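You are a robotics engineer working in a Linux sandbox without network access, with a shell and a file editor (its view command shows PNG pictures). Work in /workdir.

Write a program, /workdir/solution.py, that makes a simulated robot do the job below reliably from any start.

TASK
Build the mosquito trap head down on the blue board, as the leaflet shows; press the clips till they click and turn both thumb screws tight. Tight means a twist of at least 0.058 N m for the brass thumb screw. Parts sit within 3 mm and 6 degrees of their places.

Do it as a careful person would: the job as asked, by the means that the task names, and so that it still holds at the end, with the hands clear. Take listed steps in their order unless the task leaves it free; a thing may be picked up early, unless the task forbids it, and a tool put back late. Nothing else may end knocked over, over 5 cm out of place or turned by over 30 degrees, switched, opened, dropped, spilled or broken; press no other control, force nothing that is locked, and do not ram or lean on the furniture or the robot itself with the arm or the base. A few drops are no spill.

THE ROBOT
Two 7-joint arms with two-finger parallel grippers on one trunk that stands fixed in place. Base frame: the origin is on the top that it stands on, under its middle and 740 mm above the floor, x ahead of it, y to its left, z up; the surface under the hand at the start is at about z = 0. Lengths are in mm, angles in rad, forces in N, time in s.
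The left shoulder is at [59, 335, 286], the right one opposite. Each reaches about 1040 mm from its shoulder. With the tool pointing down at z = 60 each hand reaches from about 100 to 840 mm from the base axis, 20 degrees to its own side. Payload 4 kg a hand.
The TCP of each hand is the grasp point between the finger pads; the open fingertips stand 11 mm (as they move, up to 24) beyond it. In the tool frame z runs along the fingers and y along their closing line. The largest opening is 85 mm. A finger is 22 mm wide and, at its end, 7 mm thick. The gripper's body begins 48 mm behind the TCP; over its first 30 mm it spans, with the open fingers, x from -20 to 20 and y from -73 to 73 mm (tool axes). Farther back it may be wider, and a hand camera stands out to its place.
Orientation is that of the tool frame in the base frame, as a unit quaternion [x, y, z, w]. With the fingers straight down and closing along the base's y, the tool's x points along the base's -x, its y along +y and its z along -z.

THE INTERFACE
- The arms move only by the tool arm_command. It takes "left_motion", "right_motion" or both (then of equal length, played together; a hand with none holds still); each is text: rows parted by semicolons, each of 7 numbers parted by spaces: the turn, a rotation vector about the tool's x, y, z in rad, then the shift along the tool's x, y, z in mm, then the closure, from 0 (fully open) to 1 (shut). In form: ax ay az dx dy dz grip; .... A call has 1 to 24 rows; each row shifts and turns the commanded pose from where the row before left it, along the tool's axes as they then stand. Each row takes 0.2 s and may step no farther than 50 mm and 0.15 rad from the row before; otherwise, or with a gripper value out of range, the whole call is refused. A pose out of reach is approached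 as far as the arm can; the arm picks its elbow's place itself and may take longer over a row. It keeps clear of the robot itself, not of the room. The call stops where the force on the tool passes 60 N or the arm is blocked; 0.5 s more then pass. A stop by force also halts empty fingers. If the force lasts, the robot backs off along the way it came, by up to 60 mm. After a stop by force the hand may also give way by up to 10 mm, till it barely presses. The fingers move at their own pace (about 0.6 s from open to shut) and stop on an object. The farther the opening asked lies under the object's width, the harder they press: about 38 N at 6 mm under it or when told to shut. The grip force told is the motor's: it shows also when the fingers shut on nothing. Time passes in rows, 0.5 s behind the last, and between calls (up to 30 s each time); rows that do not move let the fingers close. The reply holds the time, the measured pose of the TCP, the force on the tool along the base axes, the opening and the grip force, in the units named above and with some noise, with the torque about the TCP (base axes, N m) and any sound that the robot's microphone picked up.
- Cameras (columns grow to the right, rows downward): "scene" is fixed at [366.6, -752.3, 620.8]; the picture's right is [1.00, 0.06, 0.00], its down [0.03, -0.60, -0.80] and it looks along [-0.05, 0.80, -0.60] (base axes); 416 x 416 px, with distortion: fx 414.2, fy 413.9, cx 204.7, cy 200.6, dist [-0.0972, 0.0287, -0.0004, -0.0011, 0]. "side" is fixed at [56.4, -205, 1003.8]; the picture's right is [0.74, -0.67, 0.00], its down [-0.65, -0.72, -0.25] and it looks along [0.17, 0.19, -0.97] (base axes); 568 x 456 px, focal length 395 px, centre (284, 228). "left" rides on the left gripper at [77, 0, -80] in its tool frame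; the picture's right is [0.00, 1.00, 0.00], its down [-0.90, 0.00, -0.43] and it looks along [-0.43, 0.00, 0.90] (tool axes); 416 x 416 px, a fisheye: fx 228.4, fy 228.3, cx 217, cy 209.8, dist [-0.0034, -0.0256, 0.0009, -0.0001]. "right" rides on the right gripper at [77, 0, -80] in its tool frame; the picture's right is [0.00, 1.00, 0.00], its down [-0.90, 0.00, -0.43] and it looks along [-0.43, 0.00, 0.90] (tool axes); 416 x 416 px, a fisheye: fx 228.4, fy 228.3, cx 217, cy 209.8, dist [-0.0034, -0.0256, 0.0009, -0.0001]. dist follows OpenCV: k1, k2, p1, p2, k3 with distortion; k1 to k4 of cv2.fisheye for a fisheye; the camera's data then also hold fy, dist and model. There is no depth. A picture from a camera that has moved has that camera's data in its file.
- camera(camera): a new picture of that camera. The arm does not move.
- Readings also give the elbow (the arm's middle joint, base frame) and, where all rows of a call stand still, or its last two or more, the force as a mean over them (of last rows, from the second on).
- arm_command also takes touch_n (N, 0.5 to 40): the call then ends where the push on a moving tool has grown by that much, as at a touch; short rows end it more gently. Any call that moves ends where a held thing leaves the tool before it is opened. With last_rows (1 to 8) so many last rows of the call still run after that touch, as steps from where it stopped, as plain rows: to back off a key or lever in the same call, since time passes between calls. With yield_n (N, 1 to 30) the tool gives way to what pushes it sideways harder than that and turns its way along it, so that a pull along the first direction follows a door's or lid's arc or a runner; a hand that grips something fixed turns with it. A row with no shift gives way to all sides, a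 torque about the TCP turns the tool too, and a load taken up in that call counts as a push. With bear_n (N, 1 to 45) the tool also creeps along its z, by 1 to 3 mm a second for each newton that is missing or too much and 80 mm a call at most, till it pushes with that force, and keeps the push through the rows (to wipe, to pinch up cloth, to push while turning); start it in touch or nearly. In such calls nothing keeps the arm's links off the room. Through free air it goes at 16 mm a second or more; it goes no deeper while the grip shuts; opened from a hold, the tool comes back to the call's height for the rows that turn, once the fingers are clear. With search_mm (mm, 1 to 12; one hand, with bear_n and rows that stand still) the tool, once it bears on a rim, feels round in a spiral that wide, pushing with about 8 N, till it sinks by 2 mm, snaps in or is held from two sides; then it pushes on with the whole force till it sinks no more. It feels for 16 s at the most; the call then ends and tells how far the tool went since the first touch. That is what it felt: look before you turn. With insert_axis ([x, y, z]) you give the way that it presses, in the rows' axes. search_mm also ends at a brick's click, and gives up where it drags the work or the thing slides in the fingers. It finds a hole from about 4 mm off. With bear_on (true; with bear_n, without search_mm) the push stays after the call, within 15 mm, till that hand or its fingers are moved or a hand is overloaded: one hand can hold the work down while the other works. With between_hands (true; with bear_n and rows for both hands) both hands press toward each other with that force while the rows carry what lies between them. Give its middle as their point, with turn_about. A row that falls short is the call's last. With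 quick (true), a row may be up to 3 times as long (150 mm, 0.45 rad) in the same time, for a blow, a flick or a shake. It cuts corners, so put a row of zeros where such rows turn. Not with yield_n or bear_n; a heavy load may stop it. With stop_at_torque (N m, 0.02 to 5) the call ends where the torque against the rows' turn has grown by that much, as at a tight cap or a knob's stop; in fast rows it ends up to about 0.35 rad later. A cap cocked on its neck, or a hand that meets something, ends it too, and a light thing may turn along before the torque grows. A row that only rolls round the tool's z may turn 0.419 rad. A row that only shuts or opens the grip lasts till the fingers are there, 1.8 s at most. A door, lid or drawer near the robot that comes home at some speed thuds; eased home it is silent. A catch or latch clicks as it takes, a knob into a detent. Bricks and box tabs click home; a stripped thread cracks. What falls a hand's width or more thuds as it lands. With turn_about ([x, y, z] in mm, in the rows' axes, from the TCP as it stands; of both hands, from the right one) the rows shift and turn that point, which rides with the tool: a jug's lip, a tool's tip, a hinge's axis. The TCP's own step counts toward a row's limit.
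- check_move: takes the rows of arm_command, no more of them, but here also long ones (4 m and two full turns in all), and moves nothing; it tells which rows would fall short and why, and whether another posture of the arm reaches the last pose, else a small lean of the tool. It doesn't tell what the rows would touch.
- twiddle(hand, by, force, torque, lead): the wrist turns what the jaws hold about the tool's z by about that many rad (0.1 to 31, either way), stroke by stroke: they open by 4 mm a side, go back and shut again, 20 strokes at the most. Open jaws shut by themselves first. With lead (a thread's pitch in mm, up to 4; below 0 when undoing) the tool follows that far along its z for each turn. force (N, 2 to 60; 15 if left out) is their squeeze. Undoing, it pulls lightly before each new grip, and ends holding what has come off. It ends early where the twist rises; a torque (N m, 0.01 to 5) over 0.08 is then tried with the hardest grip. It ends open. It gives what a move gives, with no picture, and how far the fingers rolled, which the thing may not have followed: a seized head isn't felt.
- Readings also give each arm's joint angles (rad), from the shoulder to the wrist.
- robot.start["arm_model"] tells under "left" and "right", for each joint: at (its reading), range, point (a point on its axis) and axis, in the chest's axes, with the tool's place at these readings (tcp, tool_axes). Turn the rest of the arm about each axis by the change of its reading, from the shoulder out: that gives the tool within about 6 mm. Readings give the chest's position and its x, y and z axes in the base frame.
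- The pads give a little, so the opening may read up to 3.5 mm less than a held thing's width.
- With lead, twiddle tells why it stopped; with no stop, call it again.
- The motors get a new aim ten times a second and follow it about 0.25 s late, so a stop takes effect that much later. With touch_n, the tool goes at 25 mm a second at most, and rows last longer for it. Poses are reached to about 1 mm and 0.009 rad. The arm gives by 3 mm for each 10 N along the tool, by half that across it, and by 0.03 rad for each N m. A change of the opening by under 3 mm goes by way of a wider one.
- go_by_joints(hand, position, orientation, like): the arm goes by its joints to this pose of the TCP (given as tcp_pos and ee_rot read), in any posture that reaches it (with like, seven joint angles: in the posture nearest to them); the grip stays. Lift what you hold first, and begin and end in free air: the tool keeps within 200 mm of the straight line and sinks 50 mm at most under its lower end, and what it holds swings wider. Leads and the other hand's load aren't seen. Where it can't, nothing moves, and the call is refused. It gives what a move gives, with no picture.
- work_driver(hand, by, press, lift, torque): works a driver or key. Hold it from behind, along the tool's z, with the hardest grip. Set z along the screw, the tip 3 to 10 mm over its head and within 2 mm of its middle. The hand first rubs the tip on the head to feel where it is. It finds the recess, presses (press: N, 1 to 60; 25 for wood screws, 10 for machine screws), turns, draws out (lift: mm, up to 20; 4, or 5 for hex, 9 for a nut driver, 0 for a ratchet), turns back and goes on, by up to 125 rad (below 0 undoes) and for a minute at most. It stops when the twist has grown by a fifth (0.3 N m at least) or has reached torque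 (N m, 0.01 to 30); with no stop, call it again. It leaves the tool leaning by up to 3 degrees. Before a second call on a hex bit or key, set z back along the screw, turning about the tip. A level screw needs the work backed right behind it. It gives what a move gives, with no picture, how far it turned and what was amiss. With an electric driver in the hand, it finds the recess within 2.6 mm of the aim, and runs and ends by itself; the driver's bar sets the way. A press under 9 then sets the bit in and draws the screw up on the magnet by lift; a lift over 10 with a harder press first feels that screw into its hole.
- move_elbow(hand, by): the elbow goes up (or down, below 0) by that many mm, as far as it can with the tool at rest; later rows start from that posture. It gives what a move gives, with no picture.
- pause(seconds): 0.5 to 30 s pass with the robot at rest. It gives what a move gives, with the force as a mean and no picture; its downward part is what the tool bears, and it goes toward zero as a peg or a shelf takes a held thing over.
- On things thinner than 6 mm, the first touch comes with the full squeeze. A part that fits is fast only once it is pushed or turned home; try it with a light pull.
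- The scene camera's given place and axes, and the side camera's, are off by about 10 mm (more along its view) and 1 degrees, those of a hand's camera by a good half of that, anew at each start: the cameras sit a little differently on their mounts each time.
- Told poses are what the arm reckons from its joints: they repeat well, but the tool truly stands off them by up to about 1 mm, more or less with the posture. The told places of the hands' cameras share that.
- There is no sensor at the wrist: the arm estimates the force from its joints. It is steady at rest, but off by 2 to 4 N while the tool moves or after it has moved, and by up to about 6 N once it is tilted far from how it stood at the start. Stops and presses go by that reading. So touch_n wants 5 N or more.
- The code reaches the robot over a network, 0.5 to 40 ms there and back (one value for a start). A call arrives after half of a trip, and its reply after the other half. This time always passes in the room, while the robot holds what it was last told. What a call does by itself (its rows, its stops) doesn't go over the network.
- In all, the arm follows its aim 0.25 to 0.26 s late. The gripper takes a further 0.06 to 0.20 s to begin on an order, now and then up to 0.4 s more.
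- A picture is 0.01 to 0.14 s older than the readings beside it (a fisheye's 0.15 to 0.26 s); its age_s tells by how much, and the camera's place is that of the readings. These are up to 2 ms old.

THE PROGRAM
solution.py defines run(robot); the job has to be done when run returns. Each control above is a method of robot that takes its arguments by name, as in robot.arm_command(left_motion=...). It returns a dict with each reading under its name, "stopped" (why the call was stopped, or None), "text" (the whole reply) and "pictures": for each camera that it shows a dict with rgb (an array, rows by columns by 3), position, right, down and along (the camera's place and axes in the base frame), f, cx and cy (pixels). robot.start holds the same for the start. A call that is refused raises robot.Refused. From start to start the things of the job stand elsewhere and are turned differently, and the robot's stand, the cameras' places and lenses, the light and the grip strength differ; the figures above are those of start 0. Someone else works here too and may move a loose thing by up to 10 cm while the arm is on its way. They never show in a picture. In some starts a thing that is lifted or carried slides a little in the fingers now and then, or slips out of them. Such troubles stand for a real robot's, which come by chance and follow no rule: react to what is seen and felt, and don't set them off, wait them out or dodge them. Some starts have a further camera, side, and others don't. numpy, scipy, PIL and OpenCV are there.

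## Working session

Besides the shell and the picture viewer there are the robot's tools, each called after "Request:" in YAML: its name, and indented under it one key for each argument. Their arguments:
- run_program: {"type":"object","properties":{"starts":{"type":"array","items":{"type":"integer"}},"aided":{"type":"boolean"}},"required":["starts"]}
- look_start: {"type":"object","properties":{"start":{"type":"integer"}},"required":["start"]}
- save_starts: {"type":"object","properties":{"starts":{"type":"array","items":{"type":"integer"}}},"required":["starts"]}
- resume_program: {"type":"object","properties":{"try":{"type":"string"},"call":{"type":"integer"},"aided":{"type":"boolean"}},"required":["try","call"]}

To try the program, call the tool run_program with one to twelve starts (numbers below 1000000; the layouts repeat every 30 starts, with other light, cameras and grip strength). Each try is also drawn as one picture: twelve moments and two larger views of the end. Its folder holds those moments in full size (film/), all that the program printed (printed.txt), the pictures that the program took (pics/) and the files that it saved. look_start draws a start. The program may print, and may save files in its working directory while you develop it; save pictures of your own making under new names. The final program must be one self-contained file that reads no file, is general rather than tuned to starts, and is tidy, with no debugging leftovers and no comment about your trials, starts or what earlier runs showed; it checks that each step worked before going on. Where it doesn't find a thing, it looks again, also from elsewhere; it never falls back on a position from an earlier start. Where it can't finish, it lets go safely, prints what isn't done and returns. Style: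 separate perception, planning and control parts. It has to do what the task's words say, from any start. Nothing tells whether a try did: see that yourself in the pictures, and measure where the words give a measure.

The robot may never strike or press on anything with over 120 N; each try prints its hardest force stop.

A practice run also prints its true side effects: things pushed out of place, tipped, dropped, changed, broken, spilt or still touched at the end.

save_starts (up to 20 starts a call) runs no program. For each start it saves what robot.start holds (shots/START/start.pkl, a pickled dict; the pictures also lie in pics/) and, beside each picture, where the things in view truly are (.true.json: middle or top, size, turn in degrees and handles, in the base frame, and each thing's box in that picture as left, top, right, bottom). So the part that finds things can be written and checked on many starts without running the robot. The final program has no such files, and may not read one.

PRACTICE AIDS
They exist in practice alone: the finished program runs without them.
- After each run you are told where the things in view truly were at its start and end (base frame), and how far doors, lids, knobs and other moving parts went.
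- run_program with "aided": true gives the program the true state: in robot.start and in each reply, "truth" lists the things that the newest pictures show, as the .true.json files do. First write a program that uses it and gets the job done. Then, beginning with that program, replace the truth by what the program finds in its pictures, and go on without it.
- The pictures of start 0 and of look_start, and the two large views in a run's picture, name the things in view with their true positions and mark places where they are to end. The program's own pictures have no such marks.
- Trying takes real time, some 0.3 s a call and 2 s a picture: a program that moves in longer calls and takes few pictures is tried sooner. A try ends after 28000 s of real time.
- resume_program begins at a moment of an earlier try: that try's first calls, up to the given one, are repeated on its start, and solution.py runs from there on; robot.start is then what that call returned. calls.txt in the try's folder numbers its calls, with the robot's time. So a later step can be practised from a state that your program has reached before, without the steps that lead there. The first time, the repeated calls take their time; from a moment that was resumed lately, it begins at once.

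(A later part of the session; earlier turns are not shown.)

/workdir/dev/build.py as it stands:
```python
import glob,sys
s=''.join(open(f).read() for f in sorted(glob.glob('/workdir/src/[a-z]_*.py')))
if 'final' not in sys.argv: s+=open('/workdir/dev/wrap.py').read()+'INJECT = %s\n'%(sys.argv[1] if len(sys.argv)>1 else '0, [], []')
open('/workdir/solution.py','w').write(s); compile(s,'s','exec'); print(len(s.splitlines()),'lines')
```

```bash
cd /workdir; cat src/d_planning.py
```

```text
# ======================================================================================
# Planning
# ======================================================================================

DOWN = pose(pitch=180)          # the tool pointing down, closing along y, its camera behind
ZENITH = np.array([0, 0, 1e6])
WRIST = np.array([0, 0, -310.0, 1])     # in the tool frame
WRIST_RANGE = (285, 715)        # from the shoulder
UPPER_ARM, FOREARM = 420.0, 315.0
APPROACH = 45.0                 # height over a grasp from which the part is looked at
SPARES = ((16, 0), (6, 3.5))    # how much wider than the part the fingers come down, and the cost
STATION_GAP = 2.0               # height over the board at which a part is let go
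STATION_COST = 2.0              # of setting a part down and gripping it anew
AWKWARD = 7.0                   # the cost of a grasp from which a station is considered,
DOUBTFUL = 11.0                 # and from which the part is rather moved to a free spot first


@dataclass
class Grasp:
    """A way to hold a part, and where it is to be brought so."""
    side: int               # 1 for the left arm, -1 for the right
    tool: np.ndarray        # the tool in the part's frame
    pinch: np.ndarray       # the point between the pads, in the part's frame
    width: float            # between the pads
    opening: float          # of the fingers as they come down
    goal: np.ndarray        # the part in the head's frame, as it is let go
    staged: bool = False    # whether the goal is only a station on the way to the seat


def angles_of(tools):
    """Tool poses as their places and their yaws, leans and rolls from pointing down."""
    turns = tools @ DOWN
    leans = -np.degrees(np.arcsin(np.clip(turns[..., 2, 0], -1, 1)))
    rolls = np.degrees(np.arctan2(turns[..., 2, 1], turns[..., 2, 2]))
    return np.concatenate([tools[..., :3, 3], np.stack([yaw_of(turns), leans, rolls], -1)], -1)


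def tool_of(angles):
    return pose(*angles) @ DOWN


def line_between(start, goal, pace, turn):
    """Places and angles from one tool pose to another, which never pass the wrist's limit."""
    ends = angles_of(np.array([start, goal]))
    change = np.abs(ends[1] - ends[0])
    return np.linspace(*ends, 2 + int(max(np.hypot(*change[:2]) / pace, change[3:].max() / turn)))


def upright_holds(part):
    """Holds from above: each a tool pose and a pinch in the part's frame, and a width."""
    for x, y, yaw in part.pinches:
        for turn in (0, 180):
            for lean in (0, 10, -10, 15, -15, 20, -20, 30, -30):
                # A leaning pad is shifted so that its lower corner stays at the same height.
                corner = np.sign(lean) * PAD * (1 - abs(lean) / 50), 0, part.tip - abs(lean) / 25
                yield (pose(x, y, yaw=yaw + turn) @ pose(*corner, pitch=lean)
                       @ pose(-PAD * np.sign(lean), 0, fingertip(part.width)) @ DOWN,
                       (x, y, part.tip + 5), part.width)


def slanting_holds(part):
    """The holds of a fallen part. The pads clear the ground before and after a quarter turn."""
    toppled, height = part.toppled, part.size[2]
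    for spin in part.alike(pose(yaw=toppled.yaw)):
        for turn in (0, 180):
            for slant in (30, 45, 60, 75, 90, 135, 150):
                across, along = PAD * np.abs([np.cos(np.radians(slant)), np.sin(np.radians(slant))])
                middle = ((across - toppled.depth + 1.5, 0, toppled.low + along) if slant <= 90 else
                          (across - toppled.depth - 1, 0, height - 1.5 - along))
                tool = pose(*middle, pitch=slant) @ pose(z=fingertip(toppled.width), yaw=turn)
                yield spin @ tool @ DOWN, (0, 0, min(part.tip, middle[2]) + 5), toppled.width


def plain_holds(thing):
    """Holds of a small thing as it lies, square to it and also with the pads to one side."""
    part, lying = thing.part, abs(thing.pose[2, 2]) < 0.7
    heading = yaw_of(thing.pose @ pose(pitch=90 * lying))
    for yaw in range(0, 360, 90 if lying or part.period else 15):
        frame = inverse(thing.pose) @ pose(*thing.base, heading + yaw)
        width = np.ptp(within(frame, part.shape.rims[:, :3])[:, 1])
        for shift in (0, 7, -7) if width < 55 else ():
            tool = frame @ pose(shift, 0, 2.5 + fingertip(width)) @ DOWN
            yield tool, (0, 0, part.size[2] / 2), width


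def fingertips(tool, opening):
    """The gripper's lowest points."""
    points = apply(tool, gripper_probes(opening))
    return points[points[:, 2] < points[:, 2].min() + 8]


def by_side(rated):
    """Rated grasps without their costs; those of the best one's arm come first."""
    return sorted((grasp for _, grasp in rated), key=lambda grasp: grasp.side != rated[0][1].side)


class Planner:
    """Chooses grasps, viewpoints and routes that are in reach and keep clear of things."""

    def __init__(self, shoulders, scene):
        self.shoulders, self.scene = shoulders, scene
        self.shunned = []       # tool poses at which a hand was blocked with the present part

    def side_of(self, point):
        """The arm that is nearer to a point."""
        return min(self.shoulders, key=lambda side: abs(self.shoulders[side][1] - point[1]))

    def effort(self, side, tools):
        """How awkward tool poses are for an arm; infinite for those out of reach."""
        wrist = (tools @ WRIST)[..., :3] - self.shoulders[side]
        stretch = length(wrist)
        yaw, lean, roll = np.moveaxis(angles_of(tools)[..., 3:], -1, 0)
        # Where the upper arm would have to stand upright, the arm swings into another posture.
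        good = ((length(wrist - (0, 0, UPPER_ARM)) > FOREARM + 50)
                & (WRIST_RANGE[0] <= stretch) & (stretch <= WRIST_RANGE[1])
                & (-92 <= side * yaw) & (side * yaw <= 172) & (abs(lean) < 66) & (abs(roll) < 25))
        cost = (np.abs(yaw) / 120 + np.maximum(0, -side * yaw - 30) / 20 + np.abs(lean) / 30
                + np.abs(roll) / 10 + np.maximum(0, stretch - 540) / 150)
        for blocked in self.shunned:
            change = (tools - blocked)[..., :3, :]
            cost += 4 * ((length(change[..., 3]) < 100) & (length(length(change[..., :3])) < 0.5))
        return np.where(good, cost, np.inf)

    def ground(self, points):
        """The height of the board or table under the points; beyond the board the leaflet rises."""
        low, high = self.scene.board
        on_board = ((points[:, :2] > low - 25) & (points[:, :2] < high + 25)).all(1)
        return BOARD_TOP * on_board + 1.5 * np.maximum(0, points[:, 0] - high[0] - 20)

    def crowding(self, tool, openings, others, floor, margin=2):
        """The cost of coming down to a pose and moving the fingers there; infinite for a clash."""
        probes = gripper_probes(openings[0])
        points = np.vstack([apply(pose(z=rise) @ tool, probes) for rise in (0, 20)])
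        on_finger = np.tile(probes[:, 2] > -40, 2)      # only the fingers may reach into the trap
        clearance = (points[:, 2] - np.minimum(self.ground(points), floor)).min()
        clearance = min(clearance, (points[:, 2] - self.ground(points))[points[:, 2] > 25].min())
        for other in others:
            if length(points[:, :2] - other.middle[:2]).min() < 90:
                hollow = on_finger & (other is self.scene.trap)
                gaps = other.part.shape.distance(within(other.pose, points), hollow)
                beneath = other.hides(points[gaps > -2] + (0, 0, 3), ZENITH)
                clearance = -np.inf if beneath.sum() > 2 else min(clearance, gaps.min())
        return np.inf if clearance < -2 else max(0, margin - clearance) + self.snags(tool, openings)

    def snags(self, tool, openings):
        """The cost of fingertips that would meet a holder; 0 if none would."""
        tips = np.vstack([fingertips(tool, each) for each in openings])
        apart = tips[:, None] - self.scene.holders
        met = ((np.hypot(apart[..., 0], apart[..., 1]) < 4) & (apart[..., 2] < 0)).any(1)
        return 3 * met.any() + 15 * met.mean()

    def ways(self, thing, seat):
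        """Grasps that bring a thing to its seat or, where that is awkward, first to a station."""
        part, others = thing.part, self.scene.others(thing)
        if any(length(blocked[:2, 3] - thing.middle[:2]) < 45 for blocked in self.shunned):
            yield from self.freeing(thing, others)
        goals = part.alike(pose(z=part.gap) @ seat)
        direct = self.grasps(thing, goals, others)
        yield from by_side([each for each in direct if each[0] < AWKWARD])
        rated = [each for each in direct if each[0] >= AWKWARD]
        for onward, station in self.stations(thing, goals, others)[:12]:
            stages = part.alike(self.stage(station.pose))
            rated += [(STATION_COST + max(cost, onward), replace(grasp, staged=True))
                      for cost, grasp in self.grasps(thing, stages, others, 2)]
        rated.sort(key=itemgetter(0))
        yield from by_side([each for each in rated[:12] if each[0] < DOUBTFUL])
        yield from self.freeing(thing, others)
        yield from by_side([each for each in rated[:12] if each[0] >= DOUBTFUL])

    def stage(self, station):
        """The goal, in the head's frame, from which a thing settles into a pose on the board."""
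        return inverse(self.scene.trap.pose) @ pose(z=STATION_GAP) @ station

    def freeing(self, thing, others):
        """Grasps that only lift a small thing out of a corner and set it down on a free spot."""
        holds, rated = list(plain_holds(thing)), []
        if holds and not (thing.upright and thing.part.raised):
            for spot in self.free_spots(thing, others)[:2]:
                goal = self.stage(pose(*spot - thing.base) @ thing.pose)
                rated += self.grasps(thing, [goal], others, 3, holds)
        return [replace(grasp, staged=True) for grasp in by_side(sorted(rated, key=itemgetter(0)))]

    def grasps(self, thing, goals, others, most=8, holds=None):
        """Ways to bring a thing to any of the goals, each with its cost, the best first."""
        part, fallen = thing.part, thing.part.toppled and not thing.upright
        holds = holds or (slanting_holds(part) if fallen else upright_holds(part))
        tools, pinches, widths = map(np.array, zip(*holds))
        picks, places = thing.pose @ tools, self.scene.trap.pose @ np.array(goals)[:, None] @ tools
        twists = np.abs(angles_of(places)[..., 3] - angles_of(picks)[:, 3])
        sides = list(self.shoulders)
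        costs = np.array([self.effort(side, picks) + np.maximum(0, -side * picks[:, 1, 3]) / 50
                          + self.effort(side, places) + twists / 100 for side in sides])
        rated, at_pick = [], {}
        for index in np.argsort(costs, axis=None)[:60 * most]:
            arm, goal, hold = np.unravel_index(index, costs.shape)
            cost, width = costs[arm, goal, hold], widths[hold]
            if cost >= (rated[most - 1][0] if len(rated) >= most else np.inf):
                break
            if hold not in at_pick:
                at_pick[hold] = self.descent(thing, picks[hold], width, others)
            cost, opening = cost + at_pick[hold][0], at_pick[hold][1]
            if np.isfinite(cost):
                cost += self.crowding(places[goal, hold], (width + part.spare,), others, BOARD_TOP)
            if np.isfinite(cost):
                grasp = Grasp(sides[arm], tools[hold], pinches[hold], width, opening, goals[goal])
                rated.append((cost, grasp))
                rated.sort(key=itemgetter(0))
        return rated[:most]

    def descent(self, thing, tool, width, others):
        """The least cost of coming down on a thing, and the fingers' opening that gives it."""
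        floor = min(BOARD_TOP, thing.base[2])
        return min((cost + self.crowding(tool, (width + spare, width), others, floor),
                    width + spare) for spare, cost in SPARES)

    def free_spots(self, thing, others):
        """A few places on the board with room for a thing, the roomiest and nearest first."""
        low, high = self.scene.board
        spots = lattice(low + 40, high - 60, BOARD_TOP, 20)
        marks = np.vstack([self.scene.holders, *[other.hull() for other in others]])
        room = np.array([length(marks[:, :2] - spot[:2]).min() for spot in spots])
        worth = np.minimum(room, 90) - length(spots - thing.middle) / 12
        worth[room < np.hypot(*thing.part.size[:2]) + 25] = -np.inf
        chosen = []
        while len(chosen) < 5 and np.isfinite(worth.max()):
            chosen.append(spots[worth.argmax()])
            worth[length(spots - chosen[-1]) < 80] = -np.inf
        return chosen

    def stations(self, thing, goals, others):
        """Poses on free spots from which a thing could go to a goal, each with that cost."""
        rest, rated = thing.part.rests[0 if thing.upright else -1], []
        for spot, yaw in product(self.free_spots(thing, others), range(0, 360, 30)):
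            station = Thing(thing.part, pose(*spot, yaw) @ rest)
            rated += [(cost, station) for cost, _ in self.grasps(station, goals, others, 1)]
        return sorted(rated, key=itemgetter(0))

    def berth(self, side):
        """Where a hand waits."""
        x, y = self.scene.board.mean(0)
        return tool_of([x + 70, y + 300 * side, 260, 0, 0, 0])

    def over(self, side, point, height, yaw=0.0):
        """The least leaning tool pose in reach that points at a point from some height."""
        tools = np.array([pose(*point, pitch=lean) @ tool_of([0, 0, height, yaw, 0, 0])
                          for lean in (0, 10, 20, 30, -10, -20, -30)])
        return tools[np.isfinite(self.effort(side, tools)).argmax()]

    def viewpoint(self, side, point, height, yaw=0.0):
        """Like over, but high enough to clear whatever stands near."""
        for rise in range(0, 240, 30):
            tool = self.over(side, point, height + rise, yaw)
            if self.crowding(pose(z=-25) @ tool, (85,), self.scene.others(), 0, margin=12) == 0:
                break
        return tool

    def lookouts(self, near):
        """Points of the board over which to look for a thing, the nearest first."""
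        low, high = self.scene.board
        places = [low + (high - low) * (x, y) for x in (0.25, 0.75) for y in (0.1, 0.37, 0.63, 0.9)]
        places.sort(key=lambda place: length(place - near[:2]))
        return lifted([np.clip(near[:2], low + 40, high - 40), *places], BOARD_TOP)

    def vantages(self, side, thing, others):
        """Two tool poses from which the camera sees a thing closely, from different sides."""
        def drawback(tool):
            target, eye = thing.middle[None] + (0, 0, 5), (tool @ CAMERA_IN_TOOL)[:3, 3]
            return any(other.hides(target, eye)[0] for other in others), tool[2, 3] // 30

        return sorted((self.viewpoint(side, thing.middle, 45 + max(thing.part.size), side * yaw)
                       for yaw in (0, 80, -70, 150)), key=drawback)[:2]

    def route(self, start, goal, probes, things):
        """Tool poses from one to another, just high enough to clear the things on the way."""
        line = line_between(start, goal, 25, 8)
        blocks = []
        for hull in (thing.hull() for thing in things):
            middle = hull[:, :2].mean(0)
            blocks.append((middle, length(hull[:, :2] - middle).max(), hull[:, 2].max()))
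        heights = []
        for angles in line:
            points = apply(tool_of(angles), probes)
            floor = np.maximum(self.ground(points), BOARD_TOP + 18)
            for middle, radius, top in blocks:
                close = length(points[:, :2] - middle) < radius + 25
                floor[close] = np.maximum(floor[close], top)
            heights.append(angles[2] + max(0, (floor + 20 - points[:, 2]).max()))
        apart = np.abs(np.subtract.outer(range(len(line)), range(len(line))))
        line[:, 2] = (np.array(heights) - 30 * np.maximum(apart - 1, 0)).max(1)
        return [tool_of(angles) for angles in line] + [goal]
```

```bash
cd /workdir; cat src/c_perception.py | head -330
```

```text
# ======================================================================================
# Perception
# ======================================================================================

EDGE_SLOPE = 7.0        # grey levels per pixel at which an edge counts half
TILE = 48.0             # side of the squares in which the board is searched
SIGHT = 260.0           # how far round the hand one picture is searched
SUSPECTED = 0.24        # the grade from which a fit is worth a closer look,
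GLIMPSED = 0.25         # from which it is believed between the fingers,
SEEN = 0.34             # where the thing is expected,
FOUND = 0.44            # and anywhere,
CERTAIN = 0.55          # and from which no better one is looked for
SWARM = np.random.default_rng(0).standard_normal((900, 6))

# Colours are log green, log red/green and log blue/green; a paint's ranges count from the board's.
PAINT_TOLERANCE = np.float32([0.15, 0.05, 0.05])
BOARD_COLOUR = np.float32([4.6, -0.4, 0.29])
PAINTS = {
    "board": ((-0.8, 0.3), (-0.08, 0.08), (-0.06, 0.06)),
    "white": ((0.05, 1.3), (0.29, 0.44), (-0.34, -0.20)),
    "grey": ((-0.4, 0.55), (0.16, 0.32), (-0.25, -0.11)),
    "black": ((-3.0, -0.4), (0.1, 0.5), (-0.4, -0.05)),
    "green": ((-0.8, 0.45), (-0.8, 0.2), (-0.9, -0.42)),
    "purple": ((-0.5, 0.5), (0.2, 0.7), (0.0, 0.35)),
    "red": ((-1.6, 0.1), (0.8, 2.5), (-0.5, 0.1)),
    "brass": ((-1.5, 1.0), (0.35, 0.85), (-2.0, -0.82)),
    "wood": ((0.1, 0.8), (0.5, 0.65), (-0.7, -0.52)),
}


def sample(image, pixels):
    """Values of an image at pixels (an array of one or more rows of column, row pairs)."""
    shape = *pixels.shape[:-1], *image.shape[2:]
    if not pixels.size:
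        return np.zeros(shape)
    rows = pixels.reshape(-1, pixels.shape[-2], 2).astype(np.float32)
    return cv2.remap(image, rows, None, cv2.INTER_LINEAR).reshape(shape)


def across(gradients, normals):
    """The square of a picture's slope along the normals, less that along the edge."""
    nx, ny = np.moveaxis(normals, -1, 0)
    return gradients[..., 0] * (nx * nx - ny * ny) + gradients[..., 1] * 2 * nx * ny


def thinned(count, most):
    """Evenly spread indices into a list."""
    return np.unique(np.linspace(0, count - 1, min(count, most)).astype(int))


class View:
    """A hand camera's picture, with the places of the camera and of what hides things in it."""

    def __init__(self, picture, tcp, opening, mount):
        self.picture, self.opening = picture, opening
        self.tool = pose(*tcp)
        axes = np.column_stack([picture["right"], picture["down"], picture["along"]])
        self.tool[:3, :3] = Rotation.from_matrix(axes).as_matrix() @ CAMERA_IN_TOOL[:3, :3].T
        self.camera = self.tool @ mount
        self.eye = self.camera[:3, 3]
        self.obstacles = [(gripper_body(opening), self.tool)]
        rgb = picture["rgb"].astype(np.float32)
        red, green, blue = np.moveaxis(np.log(cv2.GaussianBlur(rgb, (0, 0), 0.7) + 4), -1, 0)
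        colours = np.dstack([green, red - green, blue - green])
        bluish = (red < green - 0.2) & (blue > green + 0.1) & (blue > 3.8)
        board = np.median(colours[bluish], axis=0) if bluish.sum() > 300 else BOARD_COLOUR
        self.colours = colours - board
        brightened = rgb * np.exp(np.clip(BOARD_COLOUR[0] - board[0], 0, 0.6))
        fine = cv2.resize(brightened, None, fx=2, fy=2, interpolation=cv2.INTER_CUBIC)
        fine = cv2.GaussianBlur(fine, (0, 0), 1)
        dx, dy = (cv2.Sobel(fine, cv2.CV_32F, k, 1 - k) / 4 for k in (1, 0))
        self.gradients = np.dstack([(dx * dx - dy * dy).mean(2), (2 * dx * dy).mean(2)])
        self._maps = {}

    def among(self, things):
        """The same view, with more things that hide what lies behind them."""
        view = copy(self)
        view.obstacles = self.obstacles + [(thing.part.shape, thing.pose) for thing in things]
        return view

    def paint(self, name):
        """How well each pixel matches a paint, from 0 to 1."""
        if name not in self._maps:
            low, high = np.float32(PAINTS[name]).T
            beyond = (self.colours - np.clip(self.colours, low, high)) / PAINT_TOLERANCE
            self._maps[name] = np.exp(-(beyond ** 2).sum(2))
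        return self._maps[name]

    def ridges(self, blur):
        """The picture's edges, with their directions, spread over some pixels."""
        if blur not in self._maps:
            even = self.gradients / (length(self.gradients)[..., None] + 2 * EDGE_SLOPE ** 2)
            even = cv2.resize(even, None, fx=0.5, fy=0.5, interpolation=cv2.INTER_AREA)
            self._maps[blur] = cv2.GaussianBlur(even, (0, 0), blur) * (0.6 + 0.6 * blur)
        return self._maps[blur]

    def project(self, points):
        """The pixels at which the fisheye lens shows the points."""
        lens = self.picture
        x, y, z = np.moveaxis(within(self.camera, points).astype(np.float32), -1, 0)
        radius = np.hypot(x, y) + 1e-6
        angle = np.minimum(np.arctan2(radius, z), 1.4)
        scale = angle * np.polyval(np.float32([*lens["dist"][::-1], 1]), angle ** 2) / radius
        column, row = lens["cx"] + lens["f"] * x * scale, lens["cy"] + lens["fy"] * y * scale
        return np.stack([column, row], -1)

    def hidden(self, points, shape, where):
        """Which of the points lie behind a shape."""
        return shape.hides(within(where, points), within(where, self.eye))

    def sees(self, points, *things):
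        """Which points are in the picture and hidden neither by obstacles nor by the things."""
        pixels = self.project(points)
        seen = ((pixels > 4) & (pixels < np.array(self.colours.shape[1::-1]) - 5)).all(1)
        for shape, where in (*things, *self.obstacles):
            seen[seen] = ~self.hidden(points[seen], shape, where)
        return seen

    def faces(self, where):
        """How squarely the camera looks along a pose's z axis, from 0 to 1."""
        return abs(unit(within(where, self.eye))[2])

    def edges(self, shape, where):
        """The visible edge points of a shape, their pixels and their normals in the picture."""
        points, tangents = shape.edges(within(where, self.eye))
        points, tangents = apply(where, points), tangents @ where[:3, :3].T
        seen = np.flatnonzero(self.sees(points, (shape, where)))
        cells = np.floor(self.project(points[seen]) / 2) @ [1, 1000]
        seen = seen[np.sort(np.unique(cells, return_index=True)[1])]
        pixels = self.project(points[seen])
        along = unit(self.project(points[seen] + 0.3 * tangents[seen]) - pixels)
        return points[seen], pixels, along[:, ::-1] * [1, -1]

    def spots(self, shape, where):
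        """The visible painted points of a shape, by paint."""
        points = apply(where, shape.spots)
        seen = self.sees(points, (shape, where))
        points, paints = points[seen], shape.paints[seen]
        return {name: points[paints == name] for name in np.unique(paints)}

    def painted(self, shape, where):
        """For each visible painted point of a shape, how well the picture shows its paint."""
        return [match for name, points in self.spots(shape, where).items()
                for match in sample(self.paint(name), self.project(points))]

    def silhouette(self, shape, where, paint):
        """For sight lines round a small shape: which meet it, and which show a paint."""
        middle = apply(where, shape.hull.mean(0))
        points = middle + lattice((-27, -27), (27, 27), 0, 1.5) @ self.camera[:3, :3].T
        met = self.hidden(points + 25 * unit(points - self.eye), shape, where)
        return np.array([met, sample(self.paint(paint), self.project(points))]) * self.sees(points)

    def scorer(self, shape, where):
        """A function that rates many moves of a shape at once, by the edges and paints met."""
        points, _, normals = self.edges(shape, where)
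        keep = thinned(len(points), 120)
        spots = self.spots(shape, where)

        def pixels(each, moves):
            return self.project(each @ moves[:, :3, :3].transpose(0, 2, 1) + moves[:, None, :3, 3])

        def score(moves, blur):
            total = np.zeros(len(moves))
            if len(keep):
                met = across(sample(self.ridges(blur), pixels(points[keep], moves)), normals[keep])
                total += np.clip(met, 0, 1).mean(1)
            for name, each in spots.items():
                met = sample(self.paint(name), pixels(each[thinned(len(each), 25)], moves))
                total += 0.4 / len(spots) * met.mean(1)
            return total
        return score

    def crossings(self, pixels, normals, reach=5):
        """The edges met along each normal: their offsets in pixels and their strengths (0 to 1)."""
        offsets = np.arange(-reach, reach + 0.1, 0.5)
        along = pixels[:, None] + offsets[:, None] * normals[:, None]
        slope = across(sample(self.gradients, 2 * along + 0.5), normals[:, None]).clip(0) ** 0.5
        before, here, after = slope[:, :-2], slope[:, 1:-1], slope[:, 2:]
        peak = (here > before) & (here >= after)
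        shift = peak * 0.25 * (before - after) / np.minimum(before - 2 * here + after, -1e-6)
        return offsets[1:-1] + shift, peak * here ** 2 / (here ** 2 + EDGE_SLOPE ** 2)


def align(sightings, spread):
    """The small step that lays models on the pictures.

    Each sighting is a view, a shape, the shape's pose and the frame in which the step is made.
    The spread is the step's expected size along and about that frame's axes. Returns the step,
    and for each of the models' edge points its normal and how well the picture confirms it.
    """
    spread, guess = np.asarray(spread, float), np.zeros(6)
    for stage in range(3):
        rates, crossings, all_normals = [], [], []
        for view, shape, where, frame in sightings:
            moved = frame @ nudge(guess * spread)
            points, pixels, normals = view.edges(shape, moved @ inverse(frame) @ where)
            if len(points):
                probes = frame @ nudge((guess + 0.1 * np.eye(6)) * spread) @ inverse(moved)
                shifts = np.array([view.project(apply(probe, points)) - pixels for probe in probes])
                rates.append((shifts * normals).sum(2).T / 0.1)
                crossings.append(view.crossings(pixels, normals))
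                all_normals.append(normals)
        if sum(map(len, rates)) < 8:
            return guess * spread, np.eye(2), np.zeros(2)
        rates = np.vstack(rates)
        if stage == 0:
            guess = _swarm(sightings, spread, np.percentile(length(rates), 80))
        else:
            guess, weights = _polish(rates, *map(np.vstack, zip(*crossings)), guess)
    return guess * spread, np.vstack(all_normals), weights


def _swarm(sightings, spread, scatter):
    """Tries many steps, in ever narrower swarms round the best ones so far."""
    scorers = [(view.scorer(shape, where), frame) for view, shape, where, frame in sightings]
    leaders, width = np.zeros((1, 6)), 1.3
    while True:
        trials = np.vstack([leaders, np.resize(leaders, SWARM.shape) + width * SWARM])
        blur = min((1, 1.5, 2.5, 4), key=lambda each: abs(each - 0.25 * width * scatter))
        steps = nudge(trials * spread)
        scores = [score(frame @ steps @ inverse(frame), blur) for score, frame in scorers]
        leaders = trials[np.argsort(0.005 * (trials ** 2).sum(1) - np.mean(scores, axis=0))[:12]]
        if width * scatter < 2:
            return leaders[0]
        width *= 0.5


def _polish(rates, offsets, strengths, start):
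    """Least squares on the edges nearest to the model's, with ever less tolerance."""
    rows, change = np.arange(len(rates)), np.zeros(6)
    for tolerance in (1.5, 1.2, 1.0, 0.8, 0.8, 0.8):
        misses = (offsets - (rates @ change)[:, None]) / tolerance
        weights = strengths * np.exp(-0.5 * misses ** 2)
        nearest = weights.argmax(1)
        weights = weights[rows, nearest]
        trust = rates.T * weights / max(0.5, len(rates) / 200)
        change = np.linalg.solve(trust @ rates + np.eye(6), trust @ offsets[rows, nearest] - start)
    return start + change, weights


def calibrate(views):
    """The camera's place on the tool, from the gripper's outline at several openings."""
    sightings = []
    for view in views:
        bare = copy(view)
        bare.obstacles = []
        sightings.append((bare, gripper_outline(view.opening), view.tool, view.camera))
    step, _, weights = align(sightings, (4, 4, 7, 0.35, 0.35, 0.35))
    return inverse(views[0].tool) @ views[0].camera @ inverse(nudge(step)), weights.mean()


@dataclass
class Fit:
    """A pose found for a shape, and how well the picture bears it out (0 to 1)."""
    pose: np.ndarray
    quality: float          # by its edges and its paint
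    sureness: float         # the same, with the edges of the least confirmed direction only
    points: int             # the number of edge points in sight


def fit(views, shape, where, spread, frame=None):
    """Refines a shape's pose; the spread is along the frame's axes, or the base's at the pose."""
    frame = pose(*where[:3, 3]) if frame is None else frame
    step, normals, weights = align([(view, shape, where, frame) for view in views], spread)
    where = frame @ nudge(step) @ inverse(frame) @ where
    shares = (normals @ contour(round_(1), np.inf, 15)[1].T) ** 4
    weakest = (weights @ shares / (shares.sum(0) + 0.5)).min()
    paint = np.mean([match for view in views for match in view.painted(shape, where)] or 0)
    trust = min(1.0, 0.25 + paint) * min(1.0, len(weights) / len(views) / 15)
    return Fit(where, trust * weights.mean(), trust * weakest, len(weights))


def appraise(views, part, where, spread):
    """A fit to compare with others. Bright metal shows few true edges and is graded by colour."""
    found = fit(views, part.shape, where, spread)
    if part.name == "screw":
        both = np.hstack([view.silhouette(part.shape, found.pose, "brass") for view in views])
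        found.quality = found.sureness = both.min(0).sum() / max(both.max(0).sum(), 50)
    return found


def in_fingers(view, thing, pinch):
    """Measures a held thing, given in the tool frame. It may have slid, but only along the pads."""
    shape, where = thing.part.shape, view.tool @ thing.pose
    small = thing.part.size[0] < 10
    spread = (0.35, 0.35, 1.2, 0.5, 1.0, 1.0) if small else (1.5, 0.4, 1.5, 0.5, 2.0, 2.0)
    pivot = view.tool @ pose(*apply(thing.pose, pinch))
    found = fit([view], shape, where, spread, pivot)
    if found.quality < 0.45:
        slid = fit([view], shape, where, (4, 0.5, 4, 1, 8, 4), pivot)
        slid = fit([view], shape, slid.pose, (1.5, 0.3, 1.5, 0.5, 3, 1.5), pivot)
        found = slid if slid.quality > found.quality + 0.12 else found
    return Thing(thing.part, inverse(view.tool) @ found.pose) if found.quality > GLIMPSED else thing


def guesses(view, part, places, rest):
    """Rough poses in which a part may lie, best first. The places are the middles of tiles."""
    upright = abs(rest[2, 2]) > 0.99
    radius = max(np.hypot(*part.size[:2]), 0 if upright else part.size[2] / 2)
    period, pace = part.period if upright else 360, min(4.0, radius / 4)
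    count = max(1, round(np.radians(period) * radius / 2 / pace))
    offsets = np.arange(-TILE / 2 + pace / 2, TILE / 2, pace)
    moves = nudge([(x, y, 0, 0, 0, 0) for x in offsets for y in offsets])
    rated = [np.zeros((1, 5))]
    for place in places:
        if any(_shows_paint(view, part, pose(*place, yaw) @ rest, moves)
               for yaw in range(0, max(period, 1), 90)):
            for yaw in np.arange(count) * period / count:
                scores = view.scorer(part.shape, pose(*place, yaw) @ rest)(moves, 1.5)
                rated.append(np.column_stack([scores, lifted(moves[:, :3, 3] + place, yaw)]))
    rated = np.vstack(rated)
    while rated[:, 0].max(initial=0) > 0.1:
        best = rated[rated[:, 0].argmax()]
        yield pose(*best[1:]) @ rest
        rated = rated[(length(rated[:, 1:4] - best[1:4]) > 3 * pace)
                      | (np.abs(wrap(rated[:, 4] - best[4], period or 360)) > 25)]


def _shows_paint(view, part, where, moves):
    """Whether enough of the part's paint shows anywhere in a tile."""
    for name, points in view.spots(part.shape, where).items():
        pixels = view.project(points[thinned(len(points), 30)] + moves[:, None, :3, 3])
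        if sample(view.paint(name), pixels).mean(1).max() > 0.45:
            return True
    return False


def lattice(low, high, z, step=TILE):
    """The middles of the squares that cover a rectangle."""
    xs, ys = (np.arange(a + step / 2, b + step / 2, step) for a, b in zip(low, high))
```

```bash
cd /workdir; cat src/c_perception.py | tail -n +331
```

```text
    return np.array([(x, y, z) for x in xs for y in ys])


def painted_points(views, name, points):
    """Those of the points that show a paint in any of the views."""
    return points[np.any([view.sees(points) & (sample(view.paint(name), view.project(points)) > 0.5)
                          for view in views], axis=0)]


def find_board(views):
    """The corners (least and greatest x, y) of the blue board."""
    blue = painted_points(views, "board", lattice((50, -700), (900, 700), BOARD_TOP, 8))
    return np.percentile(blue[:, :2], [0.5, 99.5], axis=0) if len(blue) > 300 else None


def plus_end(view, head):
    """The head's pose, turned so that the red marks in its well lie as in the model."""
    def redness(where):
        return sample(view.colours, view.project(apply(where, PLUS_MARKS)))[:, 1].mean()
    return max((head, head @ pose(yaw=180)), key=redness)


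def hole_end(view, foot):
    """A foot's pose, turned over if its end that faces the camera says so. Its hole is darker."""
    height = PARTS["foot"].size[2]
    facing = unit(within(foot, view.eye))[2]
    circle = contour(round_(1), np.inf, 45)[0]
    ring, core = (sample(view.colours, view.project(apply(foot, lifted(
        circle * radius, height * (facing > 0)))))[:, 0] for radius in (5, 0.8))
    if abs(facing) > 0.35 and (np.median(ring) - core.mean() > 0.3) == (facing > 0):
        return foot @ pose(z=height, roll=180)
    return foot


@dataclass(eq=False)
class Thing:
    """A part, or the trap so far, and where it is."""
    part: Part
    pose: np.ndarray

    @property
    def middle(self):
        return self.part.middle(self.pose)

    @property
    def base(self):
        """The point under its middle, as low as it reaches."""
        return np.array([*self.middle[:2], self.hull()[:, 2].min()])

    @property
    def upright(self):
        return tilt_of(self.pose) < 35

    def hull(self):
        return apply(self.pose, self.part.shape.hull)

    def hides(self, points, eye):
        return self.part.shape.hides(within(self.pose, points), within(self.pose, eye))

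    def gap_to(self, where):
        """How far it would have to move, at its rim, to take another pose."""
        points = self.part.shape.hull
        return min(length(apply(each, points) - self.hull()).max()
                   for each in self.part.alike(where))

    def steadied(self, view, where):
        """A measured pose, the same way round as before and without a tilt that is only noise."""
        part, yaw = self.part, yaw_of(self.pose)
        if tilt_of(where) < 35:
            where = min(part.alike(where), key=lambda each: abs(wrap(yaw_of(each) - yaw)))
        if part.name == "foot":
            where = hole_end(view, where)
        for rest in part.rests:
            base = where @ inverse(rest)
            if np.radians(tilt_of(base)) * max(*part.size[:2], part.size[2] / 2) < 2.5:
                level = pose(yaw=yaw_of(base)) @ rest
                return pose(*part.middle(where) - part.middle(level)) @ level
        return where


class Scene:
    """What is known to lie where."""

    def __init__(self, board):
        self.board = board
        self.loose = []                     # the things that are not fitted yet
        self.trap = None                    # the head with all that is fitted to it
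        self.fitted = []                    # those things, in the head's frame
        self.holders = np.zeros((0, 3))     # points on low obstacles

    def others(self, thing=None):
        return [other for other in (*self.loose, self.trap) if other and other is not thing]

    def of_kind(self, part):
        return [thing for thing in self.loose if thing.part is part]

    def top(self):
        """The height of the trap, with whatever lies on it."""
        return max(thing.hull()[:, 2].max() for thing in self.others()
                   if length((thing.middle - self.trap.middle)[:2]) < 80)

    def take_stock(self, views):
        """Lists the upright parts on the board. The best matches claim their places first."""
        matches = []
        for view in views:
            self.note_holders(view)
            for part in PARTS.values():
                on_board = self._tiles(part, view.tool[:2, 3], SIGHT)[0]
                rough = guesses(view, part, on_board, part.rests[0])
                matches += [(fit([view], part.shape, where, (2, 2, 0.4, 0.5, 0.5, 4)), part, view)
                            for where in islice(rough, 4 + 3 * part.count)]
        for found, part, view in sorted(matches, key=lambda each: -each[0].quality):
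            thing = Thing(part, found.pose)
            if (found.quality > FOUND and len(self.of_kind(part)) < part.count
                    and self._is_free(view, thing, found.pose)):
                self.loose.append(Thing(part, thing.steadied(view, found.pose)))

    def note_holders(self, view):
        """Keeps the places at which a view shows wood on the board."""
        points = lattice(self.board[0] + 25, self.board[1] - 25, HOLDER_TOP, 4)
        near = length(points - view.eye) < 350
        self.note_obstacle(painted_points([view], "wood", points[near]))

    def note_obstacle(self, points):
        self.holders = np.unique(np.vstack([self.holders, points]), axis=0)

    def check(self, view, thing):
        """Whether a thing may still be where it was. If it is seen there, its pose is refined."""
        view = view.among(self.others(thing))
        if self._shown(view, thing, thing.pose) < 0.25:
            return True
        found = appraise([view], thing.part, thing.pose, (4, 4, 0.7, 0.5, 0.5, 4))
        if found.quality > SEEN:
            thing.pose = thing.steadied(view, found.pose)
        return found.quality > SEEN

    def propose(self, view, thing, hints, doubted):
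        """The likeliest pose of a thing in a view, away from the doubted places; or None."""
        view = view.among(self.others(thing))
        poses = [where for where in hints if self._shown(view, thing, where) > 0.3]
        poses += self._candidates(view, thing, view.tool[:2, 3], SIGHT)
        for found in self._ranked([view], thing, poses, (3, 3, 1.5, 2, 2, 5)):
            middle = thing.part.middle(found.pose)
            if found.sureness > SUSPECTED and all(length(middle - each) > 15 for each in doubted):
                return found.pose
        return None

    def examine(self, views, thing, proposed, hints):
        """The best fit of a thing near a proposed pose, in views from several sides."""
        part, seeming = thing.part, Thing(thing.part, proposed)
        views = [view.among(self.others(thing)) for view in views]
        poses = [proposed, *[where for where in hints if seeming.gap_to(where) < 40]]
        for view in views[-2:]:
            poses += self._candidates(view, thing, seeming.middle[:2], TILE)
        best = self._ranked(views, thing, poses, (2.5, 2.5, 0.5, 1, 1, 5))[0]
        if best.sureness < CERTAIN:
            leaning = self._leaning(views, thing, best.pose)
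            best = leaning if leaning.sureness > best.sureness + 0.08 else best
        if part.period == 180 and part.size[0] == part.size[1]:
            turned = self._ranked(views, thing, [best.pose @ pose(yaw=90)], [1] * 6)[0]
            best = max(best, turned, key=lambda each: each.quality)
        squarest = max(views[-2:], key=lambda view: view.faces(best.pose))
        return replace(best, pose=thing.steadied(squarest, best.pose))

    def _ranked(self, views, thing, poses, spread):
        """The fits of a thing from several rough poses, the surest first."""
        matches = [appraise(views, thing.part, where, spread) for where in poses]
        for found in (each for each in matches if each.sureness > SUSPECTED):
            if (not self._is_new(views[-1], thing, found.pose)
                    or self._shows_through(views[-1], thing.part, found.pose)):
                found.quality = found.sureness = 0.0
        return sorted(matches, key=lambda each: -each.sureness)

    def _leaning(self, views, thing, where):
        """The best fit of a thing that leans on something."""
        level = pose(*thing.part.middle(where))
        poses = [where] + [level @ pose(z=thing.part.size[0] / 3, yaw=way) @ pose(pitch=27)
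                           @ pose(yaw=-way) @ inverse(level) @ where for way in range(0, 360, 45)]
        for spread, kept in ((8, 9), (5, 3), (2, 2)):
            matches = self._ranked(views, thing, poses[:kept], [spread] * 6)
            poses = [found.pose for found in matches]
        return matches[0]

    def _candidates(self, view, thing, near, reach):
        """Rough poses of a thing on free ground near a place, for each way in which it rests."""
        def possible(where):
            return self._is_free(view, thing, where) and self._shown(view, thing, where) > 0.6

        poses = []
        for places, rest in product(self._tiles(thing.part, near, reach), thing.part.rests):
            rough = islice(guesses(view, thing.part, places, rest), 60)
            poses += islice(filter(possible, rough), 3)
        return poses

    @staticmethod
    def _shown(view, thing, where):
        """The share of a thing that would be in sight in some pose."""
        return view.sees(apply(pose(z=3) @ where, thing.part.shape.hull)).mean()

    def _tiles(self, part, near, reach):
        """Where to search near a place: on the board, on the trap and on the table."""
        low, high = self.board
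        table = lattice(low - 2 * TILE, high + (-TILE, 2 * TILE), 0)
        groups = [lattice(low - 10, high + (-10, 10), BOARD_TOP),
                  table[((table[:, :2] < low) | (table[:, :2] > high)).any(1)]]
        if self.trap and part is not self.trap.part:
            plumb = np.array([(40, 0, z) for z in range(200, 0, -1)])
            deck = plumb[(self.trap.part.shape.distance(plumb) < 0.5).argmax(), 2]
            groups.insert(1, apply(self.trap.pose, lattice((-TILE, -TILE), (TILE, TILE), deck)))
        return [tiles[np.abs(tiles[:, :2] - near).max(1) < reach] for tiles in groups]

    def _is_new(self, view, thing, where):
        """Whether what seems to be the thing is neither its twin nor a drawing on the leaflet."""
        part, middle = thing.part, thing.part.middle(where)
        twins = [each.middle for each in self.of_kind(part) if each is not thing]
        twins += [apply(self.trap.pose, each.middle) for each in self.fitted if each.part is part]
        return middle[0] < self.board[1, 0] + 5 and all(
            length(np.cross(twin - middle, unit(middle - view.eye))) > 12 for twin in twins)

    def _shows_through(self, view, part, where):
        """Whether edges of the trap are seen that a part in some pose would hide."""
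        if not self.trap or part is self.trap.part:
            return False
        points, pixels, normals = view.edges(self.trap.part.shape, self.trap.pose)
        hidden = view.hidden(points, part.shape, where)
        strengths = view.crossings(pixels[hidden], normals[hidden], 2)[1].max(1)
        return len(strengths) > 10 and strengths.sum() > 0.62 * (len(strengths) + 5)

    def _is_free(self, view, thing, where):
        """Whether nothing else is known to be where a thing seems to be."""
        part, seeming = thing.part, Thing(thing.part, where)
        apart = (length((seeming.middle - other.middle)[:2])
                 > max(13, min(part.size[:2]) + min(other.part.size[:2]) - 8)
                 for other in self.others(thing))
        return self._is_new(view, thing, where) and (seeming.base[2] > HOLDER_TOP + 8 or all(apart))

    def place_trap(self, view, spread=(2.5, 2.5, 0.7, 0.3, 0.3, 2), least=SEEN, points=0):
        """Whether the trap is seen about where it was; if so its pose is refined."""
        shape = self.trap.part.shape
        top = pose(z=shape.hull[:, 2].max() - 10)       # where the next part is fitted
        found = fit([view], shape, self.trap.pose, spread, self.trap.pose @ top)
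        seen = found.quality > least and found.points > points
        if seen:
            self.trap.pose = pose(*(found.pose @ top)[:2, 3], BOARD_TOP, yaw_of(found.pose))
        return seen

    def is_covered(self):
        """Whether a loose part hides the trap from above."""
        return any(length((thing.middle - self.trap.middle)[:2]) < thing.part.size[0]
                   for thing in self.loose)

    def is_seated(self, view, part, seat):
        """Whether a part is seen to sit in its seat."""
        expected = self.trap.pose @ seat
        found = fit([view.among([self.trap])], part.shape, expected, (1.5, 1.5, 1.5, 1.5, 1.5, 2))
        error = inverse(expected) @ found.pose
        return (found.quality > SEEN and np.abs(error[:3, 3]).max() < 4 and tilt_of(error) < 4
                and not self._shows_through(view, part, expected))

    def join(self, thing, seat):
        """Makes a thing a part of the trap."""
        self.loose.remove(thing)
        self.fitted.append(Thing(thing.part, seat))
        shape = Shape.joined((self.trap.part.shape, np.eye(4)), (thing.part.shape, seat))
        self.trap.part = replace(self.trap.part, shape=shape)
```

```bash
cd /workdir; cp -r src src_v5; cd dev; python build.py final; cd ..; cp solution.py solution_v5.py; python -m pyflakes solution.py 2>&1 | head; awk 'length>100' solution.py | wc -l; grep -n "open(\|pickle\|truth\|imwrite" solution.py
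```

```text
1880 lines
python3.13: No module named pyflakes
0
```

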